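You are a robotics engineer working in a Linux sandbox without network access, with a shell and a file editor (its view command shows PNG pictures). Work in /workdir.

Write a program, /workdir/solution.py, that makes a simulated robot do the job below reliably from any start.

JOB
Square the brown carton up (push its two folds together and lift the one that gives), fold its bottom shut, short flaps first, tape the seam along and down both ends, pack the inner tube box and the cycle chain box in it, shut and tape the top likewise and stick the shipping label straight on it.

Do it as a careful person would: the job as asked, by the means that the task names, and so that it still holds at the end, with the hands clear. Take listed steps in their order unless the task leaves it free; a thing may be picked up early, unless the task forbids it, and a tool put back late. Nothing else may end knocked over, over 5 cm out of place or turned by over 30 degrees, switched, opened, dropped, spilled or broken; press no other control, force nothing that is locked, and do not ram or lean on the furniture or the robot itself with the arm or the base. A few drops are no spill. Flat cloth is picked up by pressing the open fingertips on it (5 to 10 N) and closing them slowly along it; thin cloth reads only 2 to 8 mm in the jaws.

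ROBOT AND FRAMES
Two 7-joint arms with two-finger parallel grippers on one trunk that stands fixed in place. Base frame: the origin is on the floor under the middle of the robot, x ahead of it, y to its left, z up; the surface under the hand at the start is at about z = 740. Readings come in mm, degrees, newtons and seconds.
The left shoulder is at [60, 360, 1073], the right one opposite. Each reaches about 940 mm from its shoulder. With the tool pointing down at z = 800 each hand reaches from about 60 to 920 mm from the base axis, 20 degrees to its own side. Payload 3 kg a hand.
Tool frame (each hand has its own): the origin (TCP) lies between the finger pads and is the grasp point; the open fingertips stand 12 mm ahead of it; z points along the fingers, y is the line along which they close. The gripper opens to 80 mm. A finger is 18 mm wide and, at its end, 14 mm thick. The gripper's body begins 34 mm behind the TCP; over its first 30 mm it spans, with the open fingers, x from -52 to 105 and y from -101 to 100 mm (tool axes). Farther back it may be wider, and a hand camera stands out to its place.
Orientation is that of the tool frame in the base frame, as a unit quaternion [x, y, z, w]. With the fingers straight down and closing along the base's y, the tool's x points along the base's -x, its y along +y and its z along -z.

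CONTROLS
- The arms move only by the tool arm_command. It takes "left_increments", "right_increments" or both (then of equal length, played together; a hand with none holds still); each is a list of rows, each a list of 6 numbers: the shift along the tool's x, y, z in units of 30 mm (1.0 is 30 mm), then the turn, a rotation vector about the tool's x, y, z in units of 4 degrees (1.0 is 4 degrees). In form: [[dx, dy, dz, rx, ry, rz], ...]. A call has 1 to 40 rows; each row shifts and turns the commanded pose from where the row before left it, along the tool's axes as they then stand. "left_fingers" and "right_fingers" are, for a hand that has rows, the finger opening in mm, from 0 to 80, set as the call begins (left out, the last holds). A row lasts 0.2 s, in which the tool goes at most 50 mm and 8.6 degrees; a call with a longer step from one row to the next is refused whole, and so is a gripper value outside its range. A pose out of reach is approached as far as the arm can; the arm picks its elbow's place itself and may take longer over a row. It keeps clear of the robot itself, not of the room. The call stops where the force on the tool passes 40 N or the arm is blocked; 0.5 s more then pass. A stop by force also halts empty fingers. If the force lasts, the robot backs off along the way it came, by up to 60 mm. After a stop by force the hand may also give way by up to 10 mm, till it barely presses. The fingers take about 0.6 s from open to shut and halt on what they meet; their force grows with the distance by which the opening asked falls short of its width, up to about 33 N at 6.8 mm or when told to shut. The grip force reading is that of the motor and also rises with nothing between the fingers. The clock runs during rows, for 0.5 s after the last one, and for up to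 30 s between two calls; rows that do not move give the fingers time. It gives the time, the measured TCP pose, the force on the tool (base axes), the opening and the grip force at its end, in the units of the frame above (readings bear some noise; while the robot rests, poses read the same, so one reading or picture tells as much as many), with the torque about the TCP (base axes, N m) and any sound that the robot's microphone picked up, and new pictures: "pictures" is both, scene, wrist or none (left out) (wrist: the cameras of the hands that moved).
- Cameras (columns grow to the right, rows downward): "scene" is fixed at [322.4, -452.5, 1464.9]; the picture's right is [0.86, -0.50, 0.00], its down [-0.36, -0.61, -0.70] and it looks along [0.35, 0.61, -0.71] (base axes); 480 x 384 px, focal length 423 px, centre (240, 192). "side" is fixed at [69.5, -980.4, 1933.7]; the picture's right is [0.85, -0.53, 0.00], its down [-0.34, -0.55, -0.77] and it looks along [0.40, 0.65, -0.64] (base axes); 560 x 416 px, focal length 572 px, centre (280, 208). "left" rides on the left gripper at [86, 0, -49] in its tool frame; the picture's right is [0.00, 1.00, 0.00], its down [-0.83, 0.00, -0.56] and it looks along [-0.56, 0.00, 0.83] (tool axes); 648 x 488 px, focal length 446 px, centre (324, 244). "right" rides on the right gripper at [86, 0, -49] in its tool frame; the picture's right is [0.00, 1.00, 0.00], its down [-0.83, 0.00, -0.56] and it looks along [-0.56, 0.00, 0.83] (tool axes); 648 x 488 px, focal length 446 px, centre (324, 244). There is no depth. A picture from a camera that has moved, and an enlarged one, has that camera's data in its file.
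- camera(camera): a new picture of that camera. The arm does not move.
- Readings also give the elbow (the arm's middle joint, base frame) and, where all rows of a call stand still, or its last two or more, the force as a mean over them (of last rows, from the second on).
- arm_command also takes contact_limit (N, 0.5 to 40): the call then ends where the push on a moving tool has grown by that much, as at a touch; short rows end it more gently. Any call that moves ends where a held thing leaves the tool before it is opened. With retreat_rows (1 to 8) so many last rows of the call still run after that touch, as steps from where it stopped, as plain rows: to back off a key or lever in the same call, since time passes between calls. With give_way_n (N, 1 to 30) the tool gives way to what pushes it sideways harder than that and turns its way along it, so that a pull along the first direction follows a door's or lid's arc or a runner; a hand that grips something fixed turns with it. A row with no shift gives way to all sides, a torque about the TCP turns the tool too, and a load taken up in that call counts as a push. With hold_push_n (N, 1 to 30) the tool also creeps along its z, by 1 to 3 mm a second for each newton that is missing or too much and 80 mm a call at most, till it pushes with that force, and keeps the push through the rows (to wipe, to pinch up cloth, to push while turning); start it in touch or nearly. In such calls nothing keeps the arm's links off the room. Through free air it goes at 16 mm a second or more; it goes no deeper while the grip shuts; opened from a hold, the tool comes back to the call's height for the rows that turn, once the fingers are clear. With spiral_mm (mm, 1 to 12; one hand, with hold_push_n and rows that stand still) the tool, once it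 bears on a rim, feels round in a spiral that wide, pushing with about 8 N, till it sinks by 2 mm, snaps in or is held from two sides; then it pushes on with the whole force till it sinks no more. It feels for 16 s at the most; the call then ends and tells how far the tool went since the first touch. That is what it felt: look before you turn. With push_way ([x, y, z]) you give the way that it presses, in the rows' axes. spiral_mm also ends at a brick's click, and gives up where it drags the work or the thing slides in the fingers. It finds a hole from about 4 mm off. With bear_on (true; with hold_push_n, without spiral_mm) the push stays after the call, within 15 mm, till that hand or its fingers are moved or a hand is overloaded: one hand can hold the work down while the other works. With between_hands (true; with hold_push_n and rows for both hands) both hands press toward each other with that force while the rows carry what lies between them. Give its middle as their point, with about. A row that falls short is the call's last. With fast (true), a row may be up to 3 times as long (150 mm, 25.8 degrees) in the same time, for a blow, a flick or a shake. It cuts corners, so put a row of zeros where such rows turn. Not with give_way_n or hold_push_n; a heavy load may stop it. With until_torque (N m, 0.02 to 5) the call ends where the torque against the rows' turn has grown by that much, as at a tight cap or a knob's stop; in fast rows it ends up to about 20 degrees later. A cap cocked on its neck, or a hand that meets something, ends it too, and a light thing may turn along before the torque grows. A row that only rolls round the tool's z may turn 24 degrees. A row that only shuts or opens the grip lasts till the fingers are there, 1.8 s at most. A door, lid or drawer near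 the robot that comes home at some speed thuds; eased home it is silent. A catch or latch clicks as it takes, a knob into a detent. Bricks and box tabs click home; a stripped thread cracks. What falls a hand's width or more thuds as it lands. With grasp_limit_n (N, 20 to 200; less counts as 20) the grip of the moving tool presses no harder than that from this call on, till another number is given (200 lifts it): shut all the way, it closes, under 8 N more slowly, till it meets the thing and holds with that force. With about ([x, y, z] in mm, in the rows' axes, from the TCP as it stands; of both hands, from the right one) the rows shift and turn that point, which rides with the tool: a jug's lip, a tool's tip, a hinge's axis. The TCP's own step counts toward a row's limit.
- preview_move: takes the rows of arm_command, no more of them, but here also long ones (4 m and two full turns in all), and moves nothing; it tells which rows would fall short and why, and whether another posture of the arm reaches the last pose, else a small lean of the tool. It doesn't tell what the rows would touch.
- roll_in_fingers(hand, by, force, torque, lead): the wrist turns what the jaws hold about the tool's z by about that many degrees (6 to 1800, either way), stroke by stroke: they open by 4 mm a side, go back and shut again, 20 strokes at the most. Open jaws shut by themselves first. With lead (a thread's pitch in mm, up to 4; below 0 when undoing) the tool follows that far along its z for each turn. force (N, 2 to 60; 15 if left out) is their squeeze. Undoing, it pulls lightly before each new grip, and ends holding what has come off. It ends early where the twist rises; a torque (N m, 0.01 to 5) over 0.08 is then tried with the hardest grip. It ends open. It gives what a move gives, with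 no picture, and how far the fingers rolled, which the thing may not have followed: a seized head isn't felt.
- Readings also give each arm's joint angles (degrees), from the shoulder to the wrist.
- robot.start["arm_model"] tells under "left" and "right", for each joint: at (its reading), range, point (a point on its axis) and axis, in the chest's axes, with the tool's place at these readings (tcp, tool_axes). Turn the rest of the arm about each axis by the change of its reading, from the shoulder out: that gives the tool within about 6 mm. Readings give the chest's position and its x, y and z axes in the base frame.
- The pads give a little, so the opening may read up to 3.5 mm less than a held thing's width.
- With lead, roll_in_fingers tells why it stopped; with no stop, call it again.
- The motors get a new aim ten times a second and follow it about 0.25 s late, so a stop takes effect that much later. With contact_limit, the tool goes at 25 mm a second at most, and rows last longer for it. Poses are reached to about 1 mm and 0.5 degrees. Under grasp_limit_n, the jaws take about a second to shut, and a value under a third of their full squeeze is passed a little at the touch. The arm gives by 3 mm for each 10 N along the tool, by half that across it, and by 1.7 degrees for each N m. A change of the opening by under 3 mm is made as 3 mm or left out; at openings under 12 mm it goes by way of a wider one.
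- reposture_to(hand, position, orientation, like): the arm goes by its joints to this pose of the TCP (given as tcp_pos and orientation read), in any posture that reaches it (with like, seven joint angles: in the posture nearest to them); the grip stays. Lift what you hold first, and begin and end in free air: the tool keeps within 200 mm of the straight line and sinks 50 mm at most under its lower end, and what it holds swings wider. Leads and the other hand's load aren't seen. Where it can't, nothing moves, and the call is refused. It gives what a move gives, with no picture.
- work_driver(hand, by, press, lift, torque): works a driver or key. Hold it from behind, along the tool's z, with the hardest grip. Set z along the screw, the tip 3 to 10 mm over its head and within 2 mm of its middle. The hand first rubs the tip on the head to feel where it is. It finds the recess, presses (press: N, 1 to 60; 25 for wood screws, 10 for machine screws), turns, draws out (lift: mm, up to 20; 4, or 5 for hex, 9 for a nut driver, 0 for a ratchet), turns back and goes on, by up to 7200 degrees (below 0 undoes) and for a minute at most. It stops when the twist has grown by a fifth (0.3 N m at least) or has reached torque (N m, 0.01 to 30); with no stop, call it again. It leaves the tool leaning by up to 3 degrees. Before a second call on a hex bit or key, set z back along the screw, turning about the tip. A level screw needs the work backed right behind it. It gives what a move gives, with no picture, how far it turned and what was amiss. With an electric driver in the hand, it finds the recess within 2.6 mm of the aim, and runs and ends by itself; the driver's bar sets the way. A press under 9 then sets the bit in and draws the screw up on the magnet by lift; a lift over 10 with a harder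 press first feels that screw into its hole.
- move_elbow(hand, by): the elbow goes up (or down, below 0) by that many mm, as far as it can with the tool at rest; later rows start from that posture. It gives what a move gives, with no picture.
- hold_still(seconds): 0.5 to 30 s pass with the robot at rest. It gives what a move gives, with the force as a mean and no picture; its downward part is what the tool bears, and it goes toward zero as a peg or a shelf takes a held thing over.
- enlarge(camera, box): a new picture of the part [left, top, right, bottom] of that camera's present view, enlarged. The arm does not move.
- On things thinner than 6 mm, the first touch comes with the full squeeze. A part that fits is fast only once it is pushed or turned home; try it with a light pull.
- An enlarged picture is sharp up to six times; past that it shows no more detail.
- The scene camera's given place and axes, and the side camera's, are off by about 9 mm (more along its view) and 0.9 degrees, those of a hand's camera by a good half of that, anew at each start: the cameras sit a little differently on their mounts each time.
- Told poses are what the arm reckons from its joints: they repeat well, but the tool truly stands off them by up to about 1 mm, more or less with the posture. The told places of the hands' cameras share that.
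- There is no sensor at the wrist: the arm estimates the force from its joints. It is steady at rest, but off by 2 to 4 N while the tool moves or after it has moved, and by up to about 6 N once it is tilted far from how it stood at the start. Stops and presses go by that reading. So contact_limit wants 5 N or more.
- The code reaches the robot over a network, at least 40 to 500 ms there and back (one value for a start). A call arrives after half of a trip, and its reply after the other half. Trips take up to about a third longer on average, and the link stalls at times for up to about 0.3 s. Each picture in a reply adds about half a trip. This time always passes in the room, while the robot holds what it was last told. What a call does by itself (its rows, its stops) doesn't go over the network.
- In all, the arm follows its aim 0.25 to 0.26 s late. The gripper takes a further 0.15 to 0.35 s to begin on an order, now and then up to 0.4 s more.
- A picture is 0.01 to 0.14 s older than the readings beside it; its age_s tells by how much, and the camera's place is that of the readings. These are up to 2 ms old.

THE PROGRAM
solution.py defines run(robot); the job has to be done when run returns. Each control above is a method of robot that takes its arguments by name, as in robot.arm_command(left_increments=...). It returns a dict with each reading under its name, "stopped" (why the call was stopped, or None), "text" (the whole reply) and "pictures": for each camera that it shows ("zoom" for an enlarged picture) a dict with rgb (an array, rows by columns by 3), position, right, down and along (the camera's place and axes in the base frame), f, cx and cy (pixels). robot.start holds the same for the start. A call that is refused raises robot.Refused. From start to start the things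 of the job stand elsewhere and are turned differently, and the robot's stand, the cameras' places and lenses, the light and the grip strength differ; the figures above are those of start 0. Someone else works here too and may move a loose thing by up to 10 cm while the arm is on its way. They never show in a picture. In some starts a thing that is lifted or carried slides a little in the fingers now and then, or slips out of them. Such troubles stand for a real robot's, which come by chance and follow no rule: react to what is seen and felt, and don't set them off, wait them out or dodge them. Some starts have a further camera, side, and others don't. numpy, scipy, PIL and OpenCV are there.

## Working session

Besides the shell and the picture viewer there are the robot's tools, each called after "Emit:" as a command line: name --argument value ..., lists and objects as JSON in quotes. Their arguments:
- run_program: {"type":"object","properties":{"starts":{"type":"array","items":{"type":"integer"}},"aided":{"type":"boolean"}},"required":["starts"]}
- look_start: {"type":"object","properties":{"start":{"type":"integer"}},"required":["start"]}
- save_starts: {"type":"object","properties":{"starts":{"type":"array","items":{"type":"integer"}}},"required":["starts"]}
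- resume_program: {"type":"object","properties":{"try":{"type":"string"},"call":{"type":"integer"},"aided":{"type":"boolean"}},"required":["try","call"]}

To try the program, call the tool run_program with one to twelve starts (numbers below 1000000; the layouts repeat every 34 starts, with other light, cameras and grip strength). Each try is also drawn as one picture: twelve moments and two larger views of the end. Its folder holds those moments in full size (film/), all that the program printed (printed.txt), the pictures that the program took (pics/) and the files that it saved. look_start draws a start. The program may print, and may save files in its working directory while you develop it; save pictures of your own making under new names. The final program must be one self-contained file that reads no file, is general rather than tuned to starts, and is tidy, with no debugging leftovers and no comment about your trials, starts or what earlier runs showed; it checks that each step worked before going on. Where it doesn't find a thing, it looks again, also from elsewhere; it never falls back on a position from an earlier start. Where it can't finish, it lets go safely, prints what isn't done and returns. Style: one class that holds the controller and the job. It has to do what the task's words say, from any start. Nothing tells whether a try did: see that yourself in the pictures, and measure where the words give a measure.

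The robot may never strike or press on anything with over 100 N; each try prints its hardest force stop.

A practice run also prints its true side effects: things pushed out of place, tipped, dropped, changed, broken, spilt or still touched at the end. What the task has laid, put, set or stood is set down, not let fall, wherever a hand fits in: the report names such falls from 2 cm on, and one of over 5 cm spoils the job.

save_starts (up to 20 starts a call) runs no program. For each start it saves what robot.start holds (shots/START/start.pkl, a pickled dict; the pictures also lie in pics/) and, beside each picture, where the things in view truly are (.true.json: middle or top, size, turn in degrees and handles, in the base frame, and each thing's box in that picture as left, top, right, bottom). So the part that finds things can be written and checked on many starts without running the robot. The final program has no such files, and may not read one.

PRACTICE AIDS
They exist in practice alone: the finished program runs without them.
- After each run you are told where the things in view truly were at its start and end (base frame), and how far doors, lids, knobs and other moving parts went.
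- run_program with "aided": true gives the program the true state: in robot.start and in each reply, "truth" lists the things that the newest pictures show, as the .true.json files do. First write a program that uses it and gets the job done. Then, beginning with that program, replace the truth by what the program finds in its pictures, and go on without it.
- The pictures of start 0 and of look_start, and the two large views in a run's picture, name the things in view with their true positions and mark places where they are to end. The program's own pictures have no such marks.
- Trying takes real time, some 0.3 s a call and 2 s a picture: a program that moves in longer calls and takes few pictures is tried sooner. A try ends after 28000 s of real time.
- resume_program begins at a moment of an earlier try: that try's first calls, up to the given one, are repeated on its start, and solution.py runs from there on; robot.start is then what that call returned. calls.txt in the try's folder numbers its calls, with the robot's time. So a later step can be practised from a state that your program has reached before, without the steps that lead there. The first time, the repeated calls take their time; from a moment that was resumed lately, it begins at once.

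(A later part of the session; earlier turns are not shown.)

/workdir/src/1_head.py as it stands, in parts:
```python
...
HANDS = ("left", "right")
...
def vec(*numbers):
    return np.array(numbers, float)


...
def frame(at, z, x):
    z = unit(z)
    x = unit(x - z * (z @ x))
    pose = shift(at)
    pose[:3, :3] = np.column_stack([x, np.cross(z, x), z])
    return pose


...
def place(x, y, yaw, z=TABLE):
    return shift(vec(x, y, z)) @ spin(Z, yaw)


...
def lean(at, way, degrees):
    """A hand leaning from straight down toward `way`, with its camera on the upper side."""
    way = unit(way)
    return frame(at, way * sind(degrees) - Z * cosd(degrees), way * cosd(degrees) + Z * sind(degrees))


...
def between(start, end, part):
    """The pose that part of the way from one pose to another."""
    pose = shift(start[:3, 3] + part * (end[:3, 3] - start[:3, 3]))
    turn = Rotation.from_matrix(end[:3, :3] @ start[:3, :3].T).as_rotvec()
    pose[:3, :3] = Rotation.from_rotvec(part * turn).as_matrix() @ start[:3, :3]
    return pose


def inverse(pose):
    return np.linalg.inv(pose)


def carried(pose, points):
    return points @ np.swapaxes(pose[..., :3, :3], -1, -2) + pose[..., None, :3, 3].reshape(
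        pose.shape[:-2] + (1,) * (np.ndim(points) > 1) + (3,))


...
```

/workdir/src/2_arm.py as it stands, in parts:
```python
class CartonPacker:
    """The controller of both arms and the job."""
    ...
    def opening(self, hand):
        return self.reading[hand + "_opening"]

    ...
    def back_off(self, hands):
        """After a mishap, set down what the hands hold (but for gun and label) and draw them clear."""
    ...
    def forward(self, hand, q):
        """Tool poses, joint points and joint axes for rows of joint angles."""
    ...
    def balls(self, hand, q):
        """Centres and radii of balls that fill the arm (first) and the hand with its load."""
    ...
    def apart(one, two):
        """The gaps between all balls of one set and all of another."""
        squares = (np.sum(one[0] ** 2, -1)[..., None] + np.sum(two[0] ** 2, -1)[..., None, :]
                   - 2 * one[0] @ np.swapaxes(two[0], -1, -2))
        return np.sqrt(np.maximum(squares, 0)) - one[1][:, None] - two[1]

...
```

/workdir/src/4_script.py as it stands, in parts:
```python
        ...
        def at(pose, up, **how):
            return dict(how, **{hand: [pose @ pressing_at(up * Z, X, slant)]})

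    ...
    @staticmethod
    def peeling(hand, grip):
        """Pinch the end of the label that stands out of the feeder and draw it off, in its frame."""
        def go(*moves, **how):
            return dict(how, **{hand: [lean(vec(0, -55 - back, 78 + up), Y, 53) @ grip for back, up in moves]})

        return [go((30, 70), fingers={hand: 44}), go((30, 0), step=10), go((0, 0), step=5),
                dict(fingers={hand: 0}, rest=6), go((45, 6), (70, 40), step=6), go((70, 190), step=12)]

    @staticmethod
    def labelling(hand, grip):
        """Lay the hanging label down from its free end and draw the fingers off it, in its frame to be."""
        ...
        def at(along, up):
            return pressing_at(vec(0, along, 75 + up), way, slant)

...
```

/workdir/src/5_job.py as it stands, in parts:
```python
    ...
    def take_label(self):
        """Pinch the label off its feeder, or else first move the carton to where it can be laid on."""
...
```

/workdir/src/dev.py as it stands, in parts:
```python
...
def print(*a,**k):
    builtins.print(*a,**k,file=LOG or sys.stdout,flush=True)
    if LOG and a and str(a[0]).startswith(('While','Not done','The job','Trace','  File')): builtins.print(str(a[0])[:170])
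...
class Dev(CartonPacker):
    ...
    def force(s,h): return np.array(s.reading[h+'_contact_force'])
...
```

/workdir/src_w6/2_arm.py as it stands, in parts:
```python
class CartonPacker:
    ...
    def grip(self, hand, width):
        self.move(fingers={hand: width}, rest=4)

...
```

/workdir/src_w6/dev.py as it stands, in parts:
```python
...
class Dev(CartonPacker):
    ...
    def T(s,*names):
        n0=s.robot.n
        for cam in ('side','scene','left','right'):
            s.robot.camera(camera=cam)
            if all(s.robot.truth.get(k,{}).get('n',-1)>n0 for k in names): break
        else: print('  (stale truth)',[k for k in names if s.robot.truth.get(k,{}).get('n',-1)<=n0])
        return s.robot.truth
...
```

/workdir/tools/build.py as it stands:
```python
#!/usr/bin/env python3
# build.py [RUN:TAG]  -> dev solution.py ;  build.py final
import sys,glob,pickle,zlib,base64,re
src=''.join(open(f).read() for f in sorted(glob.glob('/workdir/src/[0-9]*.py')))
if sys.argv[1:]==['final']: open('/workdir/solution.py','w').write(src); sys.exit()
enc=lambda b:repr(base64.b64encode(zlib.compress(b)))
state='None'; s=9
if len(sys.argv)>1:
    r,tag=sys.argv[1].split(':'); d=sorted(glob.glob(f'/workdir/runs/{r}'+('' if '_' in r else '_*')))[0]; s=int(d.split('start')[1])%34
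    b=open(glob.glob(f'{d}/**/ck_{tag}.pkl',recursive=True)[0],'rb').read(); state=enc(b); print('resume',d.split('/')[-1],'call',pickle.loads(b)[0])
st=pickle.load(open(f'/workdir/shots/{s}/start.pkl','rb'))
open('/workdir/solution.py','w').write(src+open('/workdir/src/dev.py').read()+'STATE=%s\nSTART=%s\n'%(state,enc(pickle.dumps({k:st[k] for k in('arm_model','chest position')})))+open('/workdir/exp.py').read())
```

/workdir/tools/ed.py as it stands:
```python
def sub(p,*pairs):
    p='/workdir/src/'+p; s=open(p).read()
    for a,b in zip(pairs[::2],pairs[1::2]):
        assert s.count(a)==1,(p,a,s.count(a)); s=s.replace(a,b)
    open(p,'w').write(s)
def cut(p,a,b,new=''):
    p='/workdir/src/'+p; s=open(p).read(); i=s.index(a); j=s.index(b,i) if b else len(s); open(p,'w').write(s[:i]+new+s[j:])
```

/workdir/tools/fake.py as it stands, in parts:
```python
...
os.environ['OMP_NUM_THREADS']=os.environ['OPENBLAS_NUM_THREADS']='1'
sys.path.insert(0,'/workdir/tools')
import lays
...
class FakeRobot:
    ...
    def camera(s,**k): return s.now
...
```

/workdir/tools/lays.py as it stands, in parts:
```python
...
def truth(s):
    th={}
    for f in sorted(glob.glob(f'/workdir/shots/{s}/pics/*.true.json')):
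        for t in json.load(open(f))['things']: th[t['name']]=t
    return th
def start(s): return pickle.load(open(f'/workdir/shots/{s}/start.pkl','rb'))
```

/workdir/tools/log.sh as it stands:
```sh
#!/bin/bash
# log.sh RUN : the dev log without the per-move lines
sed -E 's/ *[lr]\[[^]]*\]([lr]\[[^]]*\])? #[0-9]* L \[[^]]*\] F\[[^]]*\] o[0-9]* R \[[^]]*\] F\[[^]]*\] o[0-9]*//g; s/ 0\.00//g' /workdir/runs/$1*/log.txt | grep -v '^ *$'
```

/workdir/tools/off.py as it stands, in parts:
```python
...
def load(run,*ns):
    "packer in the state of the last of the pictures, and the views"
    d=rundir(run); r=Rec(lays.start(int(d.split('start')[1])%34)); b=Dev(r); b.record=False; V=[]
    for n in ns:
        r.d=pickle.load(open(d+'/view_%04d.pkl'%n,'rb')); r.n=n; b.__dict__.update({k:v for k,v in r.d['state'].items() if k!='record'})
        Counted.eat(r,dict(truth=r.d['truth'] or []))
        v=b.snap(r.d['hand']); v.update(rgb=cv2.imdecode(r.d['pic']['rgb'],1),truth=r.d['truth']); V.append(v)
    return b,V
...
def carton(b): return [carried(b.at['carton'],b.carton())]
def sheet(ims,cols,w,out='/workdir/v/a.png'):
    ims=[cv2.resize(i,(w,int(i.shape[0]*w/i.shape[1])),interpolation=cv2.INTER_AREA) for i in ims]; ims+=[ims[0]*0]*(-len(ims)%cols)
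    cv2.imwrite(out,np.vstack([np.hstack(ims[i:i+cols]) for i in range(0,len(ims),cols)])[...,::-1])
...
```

View /workdir/runs/081_start24/film.png

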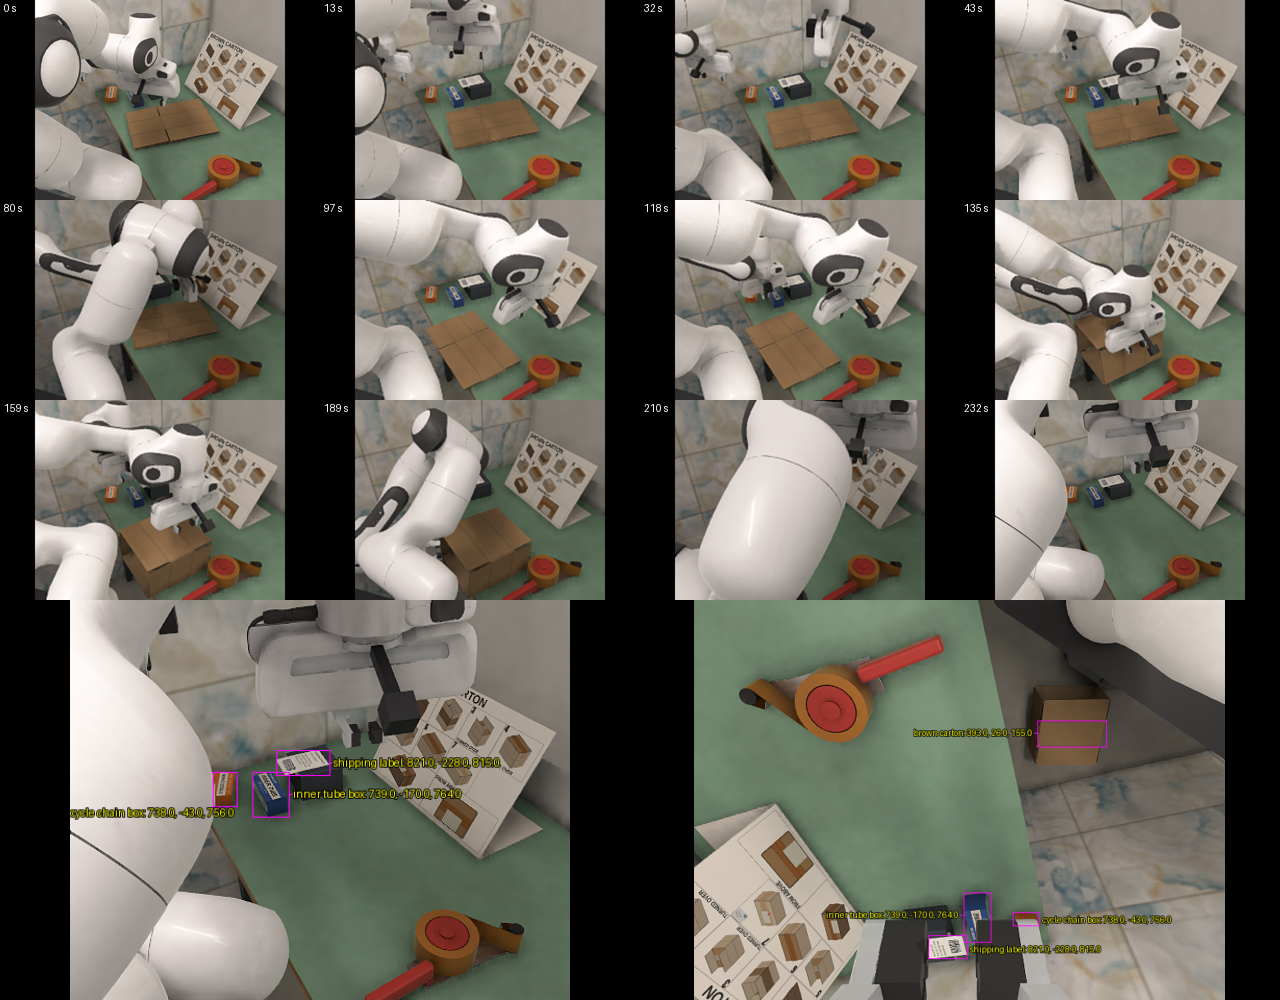

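```bash
cd /workdir && cat > /tmp/t1.py <<'EOF'
import glob,pickle,numpy as np
exec(''.join(open(f).read() for f in sorted(glob.glob('/workdir/src/[0-9]*.py'))))
np.set_printoptions(precision=0,suppress=True,linewidth=170)
class R: start=pickle.load(open('/workdir/shots/24/start.pkl','rb'))
b=CartonPacker(R)
q=vec(18.2,1.8,32.1,169.6,-66.3,93.8,81.6)[None]
c,r=b.balls('right',q); print(b.apart((c[:,:5],r[:5]),(c[:,7:],r[7:]))[0]); print(c[0,[0,1,2,11,12,13,14,15,16]])
tool,p,a=b.forward('right',q); print(p[0],tool[0,:3,2]*100)
# all postures seen in views: least wrist-shoulder gaps
o=[]
for f in glob.glob('/workdir/runs/0[678]*/view_*.pkl'):
    v=pickle.load(open(f,'rb'))
    for h in HANDS:
        q=np.array(v['reading'][h+'_joint angles'])[None]; c,r=b.balls(h,q); o.append((b.apart((c[:,:3],r[:3]),(c[:,9:17],r[9:17])).min(),q[0,3]))
print(len(o),np.array(sorted(set(o))[:12]).T)
EOF
python3 /tmp/t1.py; cat > exp.py <<'EOF'
LOUD=True
def main(b):
    def see(t):
        b.robot.camera(camera='side' if 'side' in b.robot.start.get('cams',['side']) else 'scene'); print(t,b.robot.truth['carton']['centre'],b.robot.truth['carton']['n'],b.tool('right')[:3,3],b.opening('right'),b.force('right'))
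    def see(t):
        b.robot.camera(camera='scene'); print(t,b.robot.truth['carton']['centre'],b.robot.truth['carton']['n'],b.tool('right')[:3,3],b.opening('right'),b.force('right'))
    b.asked['right']=0; b.aim={h:b.tool(h) for h in HANDS}; see('blocked'); mv=b.move
    def move(**k): mv(**k); print(b.reading['stopped']); see('moved')
    b.move=move; b.back_off(['right'])
EOF
python3 tools/build.py 081_start24:73
```

```text
[[125.  75.  12. 127.   3. 133.  65. 123. 116. 123. 145. 130. 156. 142. 174. 161. 197. 185. 221. 210. 196. 122. 109.]
 [171. 133.  90. 185.  87. 194. 136. 199. 170. 154. 131. 135. 143. 147. 162. 166. 186. 189. 211. 214. 191. 124.  90.]
 [281. 218. 155. 240.  61. 188. 121. 135. 112. 104. 152. 147. 140. 135. 134. 129. 136. 130. 144. 139. 165.  78.  45.]
 [ 76.  75.  63. 161. 145. 229. 180. 266. 251. 248. 218. 214. 245. 241. 277. 273. 310. 307. 343. 339. 297. 244. 228.]
 [ 63. 107. 133. 203. 239. 299. 262. 356. 343. 342. 302. 298. 334. 331. 370. 367. 407. 404. 441. 439. 386. 345. 333.]]
[[  38. -294. 1073.]
 [  82. -427. 1073.]
 [  60. -360.  923.]
 [ 143. -213. 1010.]
 [ 271. -150. 1030.]
 [ 207. -181. 1020.]
 [ 201. -141.  933.]
 [ 225. -191.  933.]
 [ 247. -235.  932.]]
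[[  60. -360. 1073.]
 [  60. -360. 1073.]
 [  69. -357. 1389.]
 [ 122. -294. 1387.]
 [ 207. -181. 1020.]
 [ 207. -181. 1020.]
 [ 265. -271.  932.]] [ 44. -90.  -1.]
3420 [[-11. -11. -11. -11. -10. -10. -10.  -9.  -9.  -7.  -7.  -6.]
 [169. 169. 169. 169. 165. 169. 165. 169. 169. 164. 164. 168.]]
resume 081_start24 call 73
```

Emit:
resume_program --try "081_start24" --call 84 --aided true

```text
start 24: the program ran to its end; ended at 207 s after 9 calls; force stops 0; side effects: spares carton back bottom is still touched; picture: runs/082_start24/film.png
truly, at the start (base frame, mm): brown carton middle [588.0, -319.0, 742.0], turned -58.0 degrees; inner tube box middle [739.0, -170.0, 764.0], turned -140.0 degrees; brown carton inside top [554.0, -340.0, 818.0], turned -58.0 degrees; cycle chain box middle [738.0, -43.0, 756.0], turned 21.0 degrees; shipping label middle [821.0, -228.0, 815.0], turned -141.0 degrees; brown carton left bottom flap middle [501.0, -331.0, 748.0], turned to 0.0 degrees (shut 90.0, open 0.0); brown carton front bottom flap middle [516.0, -363.0, 742.0], turned to 0.0 degrees (shut 90.0, open 0.0); brown carton left wall middle [569.0, -289.0, 748.0], turned to 2.0 degrees (shut 90.0, open 0.0); brown carton back bottom flap middle [596.0, -490.0, 751.0], turned to 0.0 degrees (shut 90.0, open 0.0); brown carton left top flap middle [637.0, -247.0, 748.0], turned to 0.0 degrees (shut 90.0, open 0.0); red tape gun middle [367.0, -625.0, 769.0], turned -40.0 degrees; brown carton right bottom flap middle [618.0, -518.0, 744.0], turned to -0.0 degrees (shut 90.0, open 0.0); brown carton back wall middle [667.0, -446.0, 751.0], turned to 178.0 degrees (shut 90.0, open 0.0); brown carton front top flap middle [659.0, -275.0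, 742.0], turned to 0.0 degrees (shut 90.0, open 0.0); brown carton back top flap middle [738.0, -402.0, 751.0], turned to 0.0 degrees (shut 90.0, open 0.0); label feeder middle [838.0, -248.0, 777.0], turned -141.0 degrees
truly, at the end (base frame, mm): brown carton middle [328.0, -338.0, 802.0], turned -136.0 degrees; inner tube box middle [739.0, -170.0, 764.0], turned -140.0 degrees; cycle chain box middle [738.0, -43.0, 756.0], turned 21.0 degrees; shipping label middle [821.0, -228.0, 815.0], turned -141.0 degrees; brown carton back bottom flap middle [318.0, -356.0, 977.0], turned to -0.4 degrees (shut 90.0, open 0.0); brown carton back wall middle [368.0, -408.0, 934.0], turned to 97.5 degrees (shut 90.0, open 0.0); brown carton right bottom flap middle [219.0, -400.0, 909.0], turned to 0.0 degrees (shut 90.0, open 0.0); brown carton left bottom flap middle [382.0, -246.0, 909.0], turned to -0.0 degrees (shut 90.0, open 0.0); brown carton front bottom flap middle [279.0, -286.0, 845.0], turned to 0.0 degrees (shut 90.0, open 0.0); brown carton right wall middle [267.0, -450.0, 868.0], turned to 82.5 degrees (shut 90.0, open 0.0); brown carton left wall middle [429.0, -296.0, 868.0], turned to 82.5 degrees (shut 90.0, open 0.0); brown carton back top flap middle [417.0, -460.0, 891.0], turned to 0.0 degrees (shut 90.0, open 0.0); brown carton right top flap middle [314.0, -500.0, 827.0], turned to 0.0 degrees (shut 90.0, open 0.0); brown carton left top flap middle [476.0, -346.0, 828.0], turned to -0.0 degrees (shut 90.0, open 0.0); brown carton front top flap middle [378.0, -391.0, 760.0], turned to 0.9 degrees (shut 90.0, open 0.0); red tape gun middle [367.0, -625.0, 769.0], turned -40.0 degrees
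truly, parts that move: brown carton left bottom flap turns from 90 (shut) to 0 (open) degrees: 0 at the start, 0 to 0 on the way, -0 at the end; brown carton front bottom flap turns from 90 (shut) to 0 (open) degrees: 0 at the start, 0 to 0.1 on the way, 0 at the end; brown carton left wall turns from 90 (shut) to 0 (open) degrees: 2 at the start, 2 to 135 on the way, 82.5 at the end; brown carton back bottom flap turns from 90 (shut) to 0 (open) degrees: 0 at the start, -0.4 to 1.3 on the way, -0.4 at the end; brown carton left top flap turns from 90 (shut) to 0 (open) degrees: 0 at the start, 0 to 0 on the way, -0 at the end; brown carton right bottom flap turns from 90 (shut) to 0 (open) degrees: -0 at the start, -0 to -0 on the way, 0 at the end; brown carton back wall turns from 90 (shut) to 0 (open) degrees: 178 at the start, 45 to 178 on the way, 97.5 at the end; brown carton front top flap turns from 90 (shut) to 0 (open) degrees: 0 at the start, 0 to 0.9 on the way, 0.9 at the end
blocked [398.0, -414.0, 775.0] 74 [ 308.3 -360.6  930.5] 3.4 [2.4 1.7 0.4]
stopped in row 6 (right hand): the force on the tool changed by as much as was asked; the commanded pose now lies on the row's line, as far along as the tool got
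moved [404.0, -418.0, 742.0] 76 [ 308.7 -360.9  893.4] 3.4 [2.7 0.8 1.1]
None
moved [404.0, -418.0, 742.0] 78 [ 308.7 -360.9  893.5] 17.4 [ 2.4  1.2 -0.6]
None
moved [381.0, -392.0, 747.0] 80 [ 289.2 -320.2  909.3] 12.2 [1.4 2.2 0.3]
None
moved [328.0, -338.0, 802.0] 82 [ 290.8 -320.3  999.5] 12.2 [2.7 2.3 1.3]
```

```bash
cd /workdir && sed -n 146,166p src/2_arm.py; tools/log.sh 081_start19 | grep -A7 "== packing the cycle" | cut -c1-250 | head -24; for s in 3 5 19; do tools/log.sh 081_start$s | sed -n '/== taking the label/,$p' | grep -v "^    C\|^\[\]\|^While" | cut -c1-215; done
```

```text
    # ------------------------------------------------------------------ the arms' model

    @staticmethod
    def arm_model(start, hand):
        told, chest = start["arm_model"][hand], np.array(start["chest position"])
        axes = unit(np.array(told["axis"], float))
        low, high = np.array(told["range"], float).T
        tool = shift(told["tcp"] + chest)
        tool[:3, :3] = Rotation.from_matrix(np.array(told["tool_axes"]).T).as_matrix()
        seeds = low + (high - low) * (0.1 + 0.8 * np.random.RandomState(1).rand(64, 7))
        seeds = seeds * vec(0.6, 0.5, 0.6, 0, 1, 0.5, 1) + vec(0, 10, 0, 120, 0, 25, 0)
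        return dict(at=np.array(told["at"]), low=low, high=high, points=told["point"] + chest,
                    axes=axes, cross=np.array([np.cross(np.eye(3), a) for a in axes]),
                    tool=tool, seeds=seeds)

    def forward(self, hand, q):
        """Tool poses, joint points and joint axes for rows of joint angles."""
        arm = self.arms[hand]
        angle = np.radians(q - arm["at"])[..., None, None]
        turns = np.eye(3) + np.sin(angle) * arm["cross"] + (1 - np.cos(angle)) * (arm["cross"] @ arm["cross"])
        points, axes = np.empty((2, len(q), 7, 3))
== packing the cycle chain box #337 t729 cpu132
<cycle [-0.6  0.4] -0.3>  drag the cycle chain box: 169/288 score 14 #344 {76/78}   !stop #351 L [480 505 787] F[ 0  0 -1] o12 R [ 524  -79 1115] F[ 1 -2 -1] o58
[] [-140.3  -33.2  137.3  152.3   22.7   -5.9   50.4] [ 33.1  -9.1  -3.7 126.1   9.1  50.5 -35.6]
While packing the cycle chain box, a move fell short: stopped in row 1 (left hand): the force on the tool passed its limit at 53 N (the readings are from after the stop); the commanded pose is now the measured one; looking again.
    C q0.89 standing (651,143|-15.2) sh 88 [ 0  1  0 -1]  err [-0.1 -0.2 -0.2] lw=92 #362
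== packing the cycle chain box #362 t770 cpu136
<cycle [0.2 0. ] -0.2>  drag the cycle chain box: 28/288 score 15 #372 {73/73}   !stop #377 L [486 506 787] F[ 2  1 -1] o12 R [ 652 -114 1115] F[ 0 -1 -1] o58
[] [-130.8  -38.6  127.6  145.    20.7   15.8   82. ] [ 10.9  12.    8.8  98.4  13.7  65.3 -75.9]
While packing the cycle chain box, a move fell short: stopped in row 5 (left hand): the force on the tool passed its limit at 47 N (the readings are from after the stop); the commanded pose is now the measured one; looking again.
    C q0.91 standing (652,143|-15.2) sh 88 [ 1 11  1 12]  err [-0.3 -0.4 -0.2] lw=92 rw=92 #388
== packing the cycle chain box #388 t824 cpu148
<cycle [-0.5 -0.1] -0.4>  drag the cycle chain box: 172/288 score 16 #398 {73/73}[l 9.8>9.8 +0mm o+0.3]
    C q0.89 standing (652,144|-15.3) sh 88 [2 1 1 0]  err [-0.9 -0.6 -0.2] lw=92 rw=92 #412
== packing the cycle chain box #412 t864 cpu152
<cycle [-0.3 -0.4] 0.1>  pack the cycle chain box: 0/56 score 20 #425 {105/105}(thud1)
    C q0.85 standing (652,144|-15.0) sh 87 [1 6 0 1]  err [-0.3 -0.8  0.8] lw=92 rw=92 #444
== folding the top's short flaps #444 t920 cpu154
  fold the short flaps: 0/1 score 15 #448 {83/129}{86/130}
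    C q0.90 standing (651,144|-15.1) sh 88 [-1  0 68 69]  err [-0.1 -0.7  0.4] ltf=68 lw=92 rtf=69 #465
== folding the top's long flaps #465 t964 cpu155
  fold the long flaps: 2/4 score 12 #468 {212/216}{173/173}
== taking the label #498 t1041 cpu143
<label [-3.  -0.7] -0.6>  take the label: 10/56 score 2 #508 {58/76}   !stop #515 L [640 493 824] F[0 2 0] o0 R [ 280 -600 1270] F[ 2  1 -2] o50
== turning the carton over #525 t1084 cpu146
  lay the carton down: 0/12 score 14 #527 {92/141}{133/134}(thud1)
== taking the label #547 t1150 cpu173
<label [-2.4 -1.1] 0.6>  take the label: 1/56 score 8 #556 {49/103}While taking the label, the label is not where it was; looking again.
== turning the carton over #565 t1177 cpu175
  lay the carton down: 11/12 score 5 #569 {179/182}{142/143}(thud1)
== taking the label #589 t1245 cpu201
<label [-2.3 -0.4] 1.0>  take the label: 0/56 score 8 #597 {39/103}
== sticking the label on #613 t1284 cpu203
  carry the label over: 1/4 score 7 #615 
    TWIST -2.2 [0.6 2.7 3.5] sag [28.8] share 0.32 #623
  carry the label over: 1/4 score 4 #624 {167/167}  hold the label down: 0/4 score 2 #631 [r 11.4>11.4 +0mm o-0.3]== pressing the label down #639 t1333 cpu204
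  press the label down: 4/8 score 20 #649 [r 14.2>11.8 -1mm o-0.3][r 11.5>11.5 +0mm o+0.0][r 11.7>11.7 +0mm o+0.0][r 13.1>13.1 +0mm o-0.3][r 12.3>12.3 +0mm o+0.0]LABEL -1.9 [ 33.7 -20.   20. ] 121.0
The job is done.
== taking the label #506 t1049 cpu141
<label [0.5 0.1] 0.1>  take the label: 27/56 score 7 #516 {100/105}   !stop #523 L [616 404 823] F[1 1 0] o0 R [ 571 -159 1103] F[-2  0  2] o50
== taking the label #532 t1089 cpu143
<label [ 0.4 -0.9] 0.1>  take the label: 2/56 score 8 #540 {88/89}
== sticking the label on #555 t1123 cpu145
  FAILED carry the label over [-99. -99. -99. -99.]
    left: left 12@2 carton 19@20 | arm -5188 q4 -29@22/24 own -62@22 miss 497
  bring the label over: 2/4 score 6 #558 
    TWIST 1.6 [6.3 6.  2. ] sag [19.6] share 0.77 #564
  carry the label over: 2/4 score 9 #565 {173/178}  hold the label down: 0/4 score 2 #573    !stop #575 L [504 131 865] F[ 1 -1  4] o0 R [598 130 907] F[ 1 -2  4] o30
['right hand out of reach, approached as far as the arm can: row 4 (row 4: the arm would meet the other arm; short by 5.0 mm and 0.0 degrees)'] [-68.2 -46.8 109.2 143.1 150.9  28.9  -1.6] [  -3.3   79.9   84.    76.
== pressing the label down #581 t1169 cpu145
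  press the label down: 1/8 score 19 #592 [l 8.6>12.9 +1mm o+0.0][l 14.3>9.8 -2mm o+0.0][l 9.2>9.2 +0mm o-0.2][l 12.8>12.8 +0mm o-0.4][l 14.2>9.7 -1mm o-0.6]LABEL -1.2 [31.2 12.3 20. ] -92.0
The job is done.
== taking the label #612 t1245 cpu166
<label [0.8 0.1] 0.1>  take the label: 2/56 score 7 #620 {88/92}   !stop #627 L [584 435 826] F[3 3 0] o0 R [ 514 -194 1102] F[ 0 -2 -1] o50
== taking the label #636 t1286 cpu168
<label [1.7 0.1] 0.9>  take the label: 0/56 score 7 #645 {58/63}
== sticking the label on #660 t1325 cpu170
  carry the label over: 2/4 score 8 #661 
    TWIST 0.5 [3.1 3.3 4.7] sag [23.9] share 0.73 #667
  carry the label over: 3/4 score 8 #668 {157/158}  hold the label down: 2/4 score 4 #674 [r 12.1>12.1 +0mm o+0.4]== pressing the label down #682 t1365 cpu171
  press the label down: 4/8 score 20 #692 [r 8.8>8.8 +0mm o+0.2][r 10.9>10.9 +0mm o+0.1][r 11.9>11.9 +0mm o+0.1][r 11.4>11.4 +0mm o+0.2][r 12.3>12.3 +0mm o+0.2]LABEL -0.6 [-33.8  18.4  20. ] -95.0
The job is done.
```

```bash
cd /workdir && for s in 14 3 5 19 12 17 41; do echo "## $s"; tools/log.sh 081_start$s | grep -E "tape the seam|^ ?-?[0-9]\.[0-9]+/" | sed -E 's/.*tape the seam//; s/\{[0-9/]*\}//g; s/\(gun[^)]*\)//; s/ o[+-]0\.0//g; s/put the.*//; s/While.*/ BAD/; s/\(rip([0-9])\)/R\1/g; s/\[l[^]]*\]/L/g; s/0\././g' | cut -c1-170 | head -$( [ $s = 14 ] && echo 6 || ( [ $s = 3 -o $s = 5 -o $s = 19 ] && echo 4 || echo 2 ) ); done
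```

```text
## 14
: 8/9 score 7 #217 LR1[r 3.5>3.3 +3mm o+.4]R1[r .5>1.2 +4mm]R1R6R1LR1[r 2.0>4.7 +6mm o+.7]R2(snap1)  
 .08/.09 .10/.05 .03/.10 -.02/.14 .47/-.06 .46/-.08 .58/-.14 .61/-.13 .60/-.10 .58/-.09 .62/-.17 .60/-.18
: 2/9 score 7 #567 LR1[r 4.9>4.9 +0mm o+.4](rip1 snap1)[r 9.0>9.0 +0mm]R1R6R1LR1[r 5.1>5.1 +0mm o+.7](rip3 snap1)R1(snap1)  
 .07/.07 .05/.10 .01/.15 -.08/.18 -.00/.02 BAD
: 2/9 score 7 #681 LR1[r 3.5>3.3 +3mm o+.4]R1R1[r 2.5>11.0 +4mm]R1R6R1LR1[r 3.7>6.4 +3mm o+.2](rip3 snap1)R1(snap1)  
 .08/.06 .06/.09 -.01/.13 -.10/.18 .51/-.06 .48/-.09 .59/-.14 .59/-.15 .59/-.12 .59/-.07 .72/-.11 .68/-.12
## 3
: 0/9 score 7 #185 LR1[r 8.5>8.5 +0mm o+.2]R2R1[r 9.0>9.0 +0mm]R1R6R1LR1[r 3.2>6.0 +4mm]R2(snap1)  
 .19/.02 .07/.08 -.08/.20 -.22/.35 .45/-.06 .44/-.05 .55/-.11 .52/-.11 .50/-.14 .49/-.13 .83/-.21 .78/-.21
: 6/9 score 11 #446 LR1[r 7.3>7.3 +0mm]R2R1[r 2.6>8.9 +4mm]R1R6R1LR1[r 2.9>5.2 +4mm]R2(rip3 snap3)(snap1)  
 .09/.07 .03/.11 -.08/.17 -.04/.16 .46/-.07 .42/-.05 .55/-.09 .57/-.12 .52/-.12 .50/-.11 .57/-.09 .53/-.10
## 5
: 0/9 score 8 #189 LR1[r 6.3>6.3 +0mm o+.1]R2R1[r 5.3>1.0 +3mm]R1R6R1LR1[r 5.9>5.9 +0mm o+.1]R2(snap1)  
 .01/.11 -.01/.14 -.07/.20 -.14/.29 .46/-.04 .48/-.06 .54/-.12 .48/-.09 .44/-.10 .45/-.11 .83/-.20 .85/-.21
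: 6/9 score 11 #455 LR1[r 6.2>6.2 +0mm o+.1]R2R1[r .8>8.8 +4mm]R1R6R1LR1[r 4.6>5.0 +2mm o+.1](rip3 snap1)(snap1)  
 -.02/.16 -.03/.15 -.11/.23 -.13/.25 .37/-.04 .45/-.08 .58/-.13 .56/-.14 .56/-.11 .56/-.11 .64/-.13 .63/-.13
## 19
: 0/9 score 7 #195 LR1[r 5.4>5.4 +0mm o+.1]R2R1[r 2.9>9.4 +4mm]R1R6R1LR1[r 4.5>4.6 +3mm o+.3]R1(snap1)  
 .11/.05 .02/.10 -.09/.19 -.21/.35 .49/-.03 .47/-.06 .58/-.13 .59/-.12 .58/-.15 .55/-.14 .82/-.22 .75/-.21
: 0/9 score 11 #547 LR1[r 5.2>5.2 +0mm o+.3]R2R1[r 6.0>9.3 +2mm]R1R6R1LR1[r 4.5>5.0 +3mm o+.1](rip2 snap1)(snap1)  
 .46/-.09 .43/-.10 .34/-.07 .26/-.04 .56/-.10 .53/-.11 .55/-.13 .55/-.13 .51/-.10 .46/-.08 .83/-.16 .82/-.17
## 12
: 8/9 score 8 #212 LR1[r 5.1>5.1 +0mm o+.3]R2R1[r 5.7>1.0 +2mm]R1R6R1LR1[r 4.8>6.2 +2mm]R2(snap1)  
: 8/9 score 6 #343 LR1[r 4.0>5.6 +3mm o+.3]R2R1[r -.8>1.3 +6mm]R1R6R1LR1[r 1.4>4.3 +7mm o+.3]R2(snap1)  
## 17
: 0/9 score 17 #188 LR1[r 7.7>7.7 +0mm o+.3]R2R1[r 11.2>11.2 +0mm]R1R6R1LR1[r 4.4>6.8 +3mm]R2(snap1)  
: 0/9 score 17 #250 LR1[r 6.2>6.2 +0mm]R2R1[r 2.4>9.5 +4mm]R1R6R1LR1[r 4.7>6.2 +2mm]R2(snap1)  
## 41
: 0/9 score 16 #181 LR1[r 5.7>5.7 +0mm o+.2]R2R1[r 4.6>9.0 +3mm]R1R6R1LR1[r 5.1>5.1 +0mm]R1(snap1)  
: 0/9 score 15 #245 LR1[r 5.8>5.8 +0mm o+.2]R2R1[r 2.3>9.1 +4mm]R1R6R1LR1[r 3.4>5.0 +4mm]R2(snap1)  
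```

```bash
cd /workdir && cat > exp.py <<'EOF'
LOUD=True
def main(b):
    pl=b.play; n=[0]
    def say(t):
        b.robot.camera(camera='left'); L=b.robot.truth['shipping label']; P=inverse(b.at['label'])
        print(t,carried(P,b.tool('left')[:3,3]),'lab',carried(P,np.array(L['centre'])),'F',P[:3,:3]@b.force('left'),b.opening('left'),b.reading['left_finger_force'])
    def play(sc):
        n[0]+=1
        if n[0]==1: pl(sc[:3]); say('open'); pl(sc[3:]); say('shut'); print((inverse(b.at['label'])@b.tool('left'))[:3,:3].T.round(2).tolist()); return
        a=b.aim['left']; e=sc[0]['left'][0]
        for k in (1,2,3,5,8): CartonPacker.move(b,left=[between(a,e,k/8)],step=6); say(k)
        raise KeyboardInterrupt
    b.play=play; b.tries=1; b.take_label()
EOF
python3 tools/build.py 081_start5:506
```

```text
resume 081_start5 call 506
```

Emit:
resume_program --try "081_start5" --call 506 --aided true

```text
start 5: the program ran to its end; ended at 1079 s after 28 calls; force stops 0; side effects: spares label feed tipped; spares label is still touched; picture: runs/083_start5/film.png
truly, at the start (base frame, mm): brown carton middle [590.0, 165.0, 742.0], turned -83.0 degrees; inner tube box middle [473.0, 398.0, 764.0], turned -158.0 degrees; brown carton inside top [550.0, 160.0, 818.0], turned -83.0 degrees; cycle chain box middle [445.0, 517.0, 756.0], turned -148.0 degrees; shipping label middle [708.0, 399.0, 815.0], turned -94.0 degrees; brown carton back bottom flap middle [525.0, 6.0, 751.0], turned to 0.0 degrees (shut 90.0, open 0.0); brown carton right bottom flap middle [533.0, -28.0, 744.0], turned to -0.0 degrees (shut 90.0, open 0.0); brown carton front bottom flap middle [506.0, 155.0, 742.0], turned to 0.0 degrees (shut 90.0, open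 0.0); brown carton left bottom flap middle [506.0, 190.0, 748.0], turned to 0.0 degrees (shut 90.0, open 0.0); brown carton back wall middle [608.0, 16.0, 751.0], turned to 178.0 degrees (shut 90.0, open 0.0); brown carton left wall middle [585.0, 200.0, 748.0], turned to 2.0 degrees (shut 90.0, open 0.0); label feeder middle [734.0, 398.0, 777.0], turned -94.0 degrees; brown carton back top flap middle [691.0, 27.0, 751.0], turned to 0.0 degrees (shut 90.0, open 0.0); red tape gun middle [602.0, -183.0, 769.0], turned 5.0 degrees; brown carton front top flap middle [673.0, 175.0, 742.0], turned to 0.0 degrees (shut 90.0, open 0.0); brown carton left top flap middle [665.0, 210.0, 748.0], turned to 0.0 degrees (shut 90.0, open 0.0)
truly, at the end (base frame, mm): brown carton inside top [576.0, 99.0, 748.0], turned -1.0 degrees; shipping label middle [656.0, 403.0, 826.0], turned -94.0 degrees; label feeder middle [701.0, 400.0, 801.0], turned -94.0 degrees; brown carton front top flap middle [576.0, 138.0, 833.0], turned to 90.3 degrees (shut 90.0, open 0.0); brown carton front bottom flap middle [576.0, 138.0, 742.0], turned to 90.0 degrees (shut 90.0, open 0.0); brown carton right top flap middle [646.0, 99.0, 829.0], turned to 90.0 degrees (shut 90.0, open 0.0); brown carton right wall middle [684.0, 97.0, 787.0], turned to 92.4 degrees (shut 90.0, open 0.0); brown carton left top flap middle [499.0, 99.0, 829.0], turned to 90.0 degrees (shut 90.0, open 0.0); brown carton left bottom flap middle [499.0, 99.0, 745.0], turned to 89.7 degrees (shut 90.0, open 0.0); red tape gun middle [605.0, -185.0, 769.0], turned 5.0 degrees; brown carton left wall middle [461.0, 101.0, 787.0], turned to 92.4 degrees (shut 90.0, open 0.0); brown carton back top flap middle [568.0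, 61.0, 833.0], turned to 90.3 degrees (shut 90.0, open 0.0); brown carton back bottom flap middle [568.0, 61.0, 742.0], turned to 90.0 degrees (shut 90.0, open 0.0); brown carton back wall middle [568.0, 22.0, 787.0], turned to 87.6 degrees (shut 90.0, open 0.0); hub cone middle [588.0, -365.0, 747.0], turned -90.0 degrees; planet pinion middle [488.0, -365.0, 745.0], turned -76.0 degrees
truly, parts that move: brown carton back bottom flap turns from 90 (shut) to 0 (open) degrees: 0 at the start, -1.9 to 90.3 on the way, 90 at the end; brown carton right bottom flap turns from 90 (shut) to 0 (open) degrees: -0 at the start, -0 to 115.4 on the way, 89.7 at the end; brown carton front bottom flap turns from 90 (shut) to 0 (open) degrees: 0 at the start, -1.4 to 90.3 on the way, 90 at the end; brown carton left bottom flap turns from 90 (shut) to 0 (open) degrees: 0 at the start, 0 to 115.8 on the way, 89.7 at the end; brown carton back wall turns from 90 (shut) to 0 (open) degrees: 178 at the start, 45 to 178 on the way, 87.6 at the end; brown carton left wall turns from 90 (shut) to 0 (open) degrees: 2 at the start, 2 to 135 on the way, 92.4 at the end; brown carton back top flap turns from 90 (shut) to 0 (open) degrees: 0 at the start, -8.8 to 90.3 on the way, 90.3 at the end; brown carton front top flap turns from 90 (shut) to 0 (open) degrees: 0 at the start, -0.4 to 90.3 on the way, 90.3 at the end
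<label [0.3 0.1] 0.1>  take the label: 27/56 score 7 #516 {100/105}open [ -0.4 -55.8  77.3] lab [-0.3 -0.1 75. ] F [-1.   0.4 -0.5] 43.7 0.1
shut [ -0.2 -55.3  83. ] lab [-0.3 -0.1 78. ] F [-0.2  0.8 14.5] 5.9 37.8
[[-1.0, -0.0, -0.0], [-0.0, 0.58, 0.81], [-0.0, 0.81, -0.58]]
1 [ -0.2 -55.8  84.1] lab [-0.3 -0.1 78. ] F [-2.1 15.  12.9] 5.2 38.4
2 [ -0.2 -61.4  84.2] lab [-1.  -5.1 78. ] F [-5.3 16.  12.1] 5.2 37.8
3 [ -0.1 -67.4  84.9] lab [ -0.5 -12.1  81. ] F [-3.8 14.5 11.2] 4.9 38.2
5 [ -0.2 -79.6  85.7] lab [ -0.5 -26.1  85. ] F [-2.4 10.2 10.4] 3.8 38.4
8 [ -0.3 -98.7  85.5] lab [ -0.7 -52.2  86. ] F [-0.2  4.1  5.3] 0.4 38.4
```

```bash
cd /workdir && ls runs/083_start5/pics | grep png | tail -12 | tr '\n' ' '; cat > /tmp/t3.py <<'EOF'
import glob,pickle,json,numpy as np,cv2
exec(''.join(open(f).read() for f in sorted(glob.glob('/workdir/src/[0-9]*.py'))))
fs=sorted(glob.glob('/workdir/runs/083_start5/pics/*_left.png'))[-8:-5]; L=place(708.3,399,-94); ims=[]
for f in fs:
    c=json.load(open(f[:-4]+'.json')); C=frame(vec(*c['position']),vec(*c['along']),vec(*c['right'])); im=cv2.imread(f)
    def pr(p):
        l=carried(inverse(C)@L,np.array(p,float)); return c['f']*l[:2]/l[2]+vec(c['cx'],c['cy'])
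    m=pr((0,-50,75)); x0,y0=int(np.clip(m[0]-130,0,388)),int(np.clip(m[1]-130,0,228)); im=cv2.resize(im[y0:y0+260,x0:x0+260],None,fx=1.7,fy=1.7,interpolation=cv2.INTER_CUBIC)
    for y in (-57,-47,-37,-27):
        for x in (-45,45):
            p=((pr((x,y,75))-(x0,y0))*1.7).astype(int); cv2.circle(im,tuple(map(int,p)),2,(0,0,255),-1); cv2.putText(im,str(y),(int(p[0])+3,int(p[1])),0,.35,(0,0,255))
    ims.append(im)
cv2.imwrite('/workdir/v/a.png',np.hstack(ims)); print(fs)
EOF
python3 /tmp/t3.py
```

```text
555_right.png 559_left.png 562_left.png 567_left.png 571_left.png 573_left.png 575_left.png 577_left.png 579_left.png 581_left.png 583_left.png ['/workdir/runs/083_start5/pics/567_left.png', '/workdir/runs/083_start5/pics/571_left.png', '/workdir/runs/083_start5/pics/573_left.png']
```

View /workdir/v/a.png

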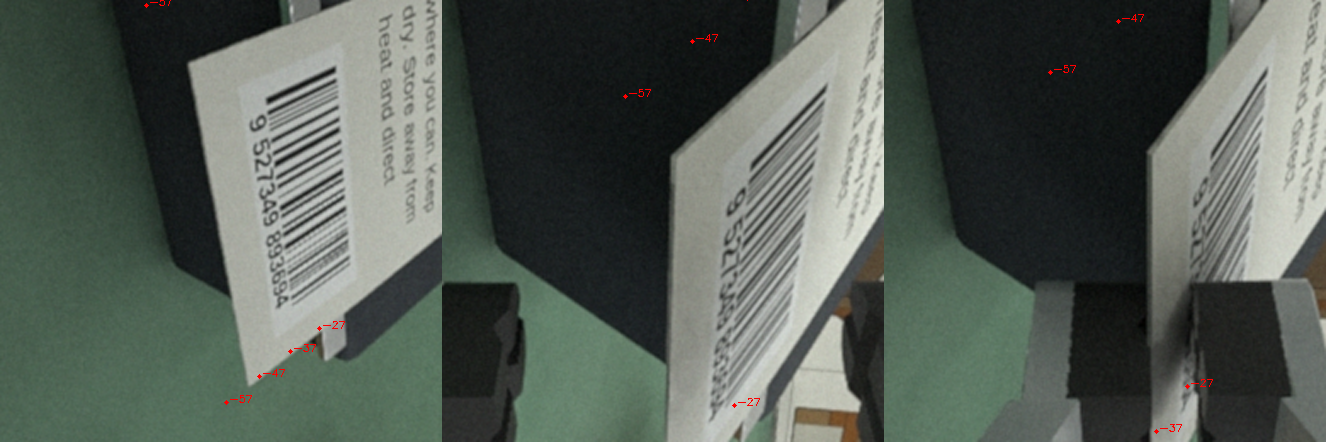

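```bash
cd /workdir && cat > /tmp/t4.py <<'EOF'
import glob,pickle,numpy as np,sys
exec(''.join(open(f).read() for f in sorted(glob.glob('/workdir/src/[0-9]*.py'))))
np.set_printoptions(precision=0,suppress=True,linewidth=170)
for r in ('081_start3','081_start5','081_start19','081_start14','079_start29','067_start0','067_start9'):
    o=[];last=None;grip=None
    for f in sorted(glob.glob(f'/workdir/runs/{r}/view_*.pkl')):
        v=pickle.load(open(f,'rb'))
        for t in v['truth'] or []:
            if t['name']=='label feeder':
                c=np.r_[t['centre'],t['yaw']]
                if last is None or np.abs(c-last).max()>1: o.append('#%d %s'%(v['n'],c)); last=c
        if v['state'].get('label_grip') is not None and grip is None: grip=v['state']['label_grip']
    print(r,*o,'aside %.0f'%np.degrees(np.arccos(grip[2,2])) if grip is not None else '', 'str %.0f'%v['state'].get('strength',0))
EOF
python3 /tmp/t4.py; grep -n "def main" -A30 runs/063_start9/solution.py | cut -c1-200 | tail -22; cut -c1-160 runs/063_start9/printed.txt | tail -16
```

```text
081_start3 #4 [ 754.  447.  777. -110.] aside 45 str 44
081_start5 #4 [734. 398. 777. -94.] aside 0 str 38
081_start19 #4 [709. 435. 777. -90.] aside 30 str 31
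081_start14 #31 [ 950. -194.  777. -135.] aside 15 str 23
079_start29 #784 [ 846. -145.  777. -130.] aside 15 str 24
067_start0 #30 [ 769.  359.  777. -120.] #560 [ 765.  359.  777. -122.] aside 45 str 0
067_start9 #50 [709. 435. 777. -90.] aside 30 str 0
1073:def main(b):
1074-    b.verbose=2
1075-    L=b.at['label']; p=L[:3,3]; u=X
1076-    sc=[[{'right':[lean(vec(700,20,1000),X,a)]}] for a in (50,65)]
1077-    b.prepare('look',sc); b.robot.camera(camera='right')
1078-    opts=[]
1079-    for f in (1,-1):
1080-        g=lean(p-u*(57-7)+Z*3,u,56)@spin(Z,90*f)
1081-        opts.append([{'left':[shift(-40*u+60*Z)@g,shift(-40*u)@g],'fingers':{'left':44},'step':15},{'left':[g],'step':8},{'fingers':{'left':0},'rest':5},{'left':[shift(-50*u+4*Z)@g],'step':6},{'l
1082-    sc=opts[b.prepare('label',opts,ignore=('label','table'))]
1083-    b.prepare('look',[[{'right':[lean(vec(x,230,z),Y,a)]}] for x in (600,640) for z in (960,) for a in (80,65)][:4]) if b.busy.add('left') is None else 0
1084-    for i,st in enumerate(sc):
1085-        b.play([st]); b.robot.camera(camera='right'); t=b.robot.truth['shipping label']; print('   ',t['centre'],t['yaw'],t['tilt'],t['size'],t['foot_top_z'],t['n'])
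1086-        if i in (1,5): b.robot.camera(camera='left')
1087-    b.save('peeled')
  look: option 0/2 score 19.1 cpu 0.0 #273
  label: option 0/2 score 2.0 cpu 0.0 #276
  look: option 1/4 score 11.7 cpu 0.1 #278
l[0 1 0] #279 L [593 434 818] F[2 1 1] o44 R [600 230 960] F[ 0 -1 -3] o50 ['rip', 'rip', 'snap']
    [683.0, 435.0, 815.0] -90.0 0 [76.0, 114.0, 0.0] [814.0, 816.0] 280
l[-1  1  0] #281 L [634 434 818] F[ 0 -2  1] o44 R [600 230 960] F[ 0 -1 -2] o50 ['rip', 'rip', 'snap']
    [683.0, 435.0, 815.0] -90.0 0 [76.0, 114.0, 0.0] [814.0, 816.0] 282
 #284 L [633 434 825] F[-1 -2 20] o5 R [599 230 960] F[ 0 -2 -4] o50 ['rip', 'rip', 'snap']
    [683.0, 435.0, 821.0] -90.0 0 [76.0, 114.0, 0.0] [815.0, 826.0] 285
l[ 0  0 -1] #286 L [583 435 823] F[1 0 2] o0 R [600 230 960] F[ 0 -2 -1] o50 ['rip', 'rip', 'snap']
    [636.0, 435.0, 815.0] -90.0 25 [76.0, 114.0, 0.0] [799.0, 830.0] 287
l[ 0  1 -1] #288 L [524 434 834] F[1 0 0] o0 R [600 230 960] F[ 1 -2  0] o50 ['rip', 'rip', 'snap']
    [567.0, 435.0, 793.0] -90.0 46 [76.0, 114.0, 0.0] [754.0, 832.0] 289
l[ 0  0 -1] #290 L [523 435 939] F[ 2  1 -1] o0 R [600 230 960] F[ 1  1 -1] o50 ['rip', 'rip', 'snap']
    [566.0, 435.0, 898.0] -90.0 47 [76.0, 114.0, 0.0] [858.0, 937.0] 291
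== peeled call 292 t747 cpu1
```

```bash
cd /workdir && python3 - <<'EOF'
import sys; sys.path.insert(0,'/workdir/tools')
from ed import *
cut('4_script.py','    def peeling(hand, grip):','    @staticmethod\n    def labelling','''    def peeling(hand, grip):
        """Pinch the end of the label that stands out of the feeder and peel it off, in its frame.
        The jaws shut in line with the feeder's edge, so that they only bend the label up."""
        def go(*moves, **how):
            return dict(how, **{hand: [lean(vec(0, -52 - back, 88.5 + up), Y, 53) @ grip for back, up in moves]})

        return [go((33, 60), fingers={hand: 44}), go((33, 0), step=10), go((0, 0), step=5),
                dict(fingers={hand: 0}, rest=6), go((20, 15), (45, 30), (70, 60), step=5), go((70, 180), step=12)]

''')
EOF
cat > exp.py <<'EOF'
LOUD=True
def main(b):
    pl=b.play; n=[0]
    def say(t):
        b.robot.camera(camera='left'); L=b.robot.truth['shipping label']; P=inverse(b.at['label'])
        print(t,carried(P,b.tool('left')[:3,3]),'lab',carried(P,np.array(L['centre'])),L['foot_top_z'],'F',P[:3,:3]@b.force('left'),b.opening('left'))
    def play(sc):
        n[0]+=1
        if n[0]==1: pl(sc[:3]); say('open'); pl(sc[3:]); say('shut'); return
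        for e in sc[0]['left']+sc[1]['left']:
            a=b.aim['left']
            for k in (1,2): CartonPacker.move(b,left=[between(a,e,k/2)],step=5); say(k)
        b.robot.camera(camera='scene')
        raise KeyboardInterrupt
    b.play=play; b.tries=1; b.take_label()
EOF
python3 tools/build.py 081_start5:506
```

```text
resume 081_start5 call 506
```

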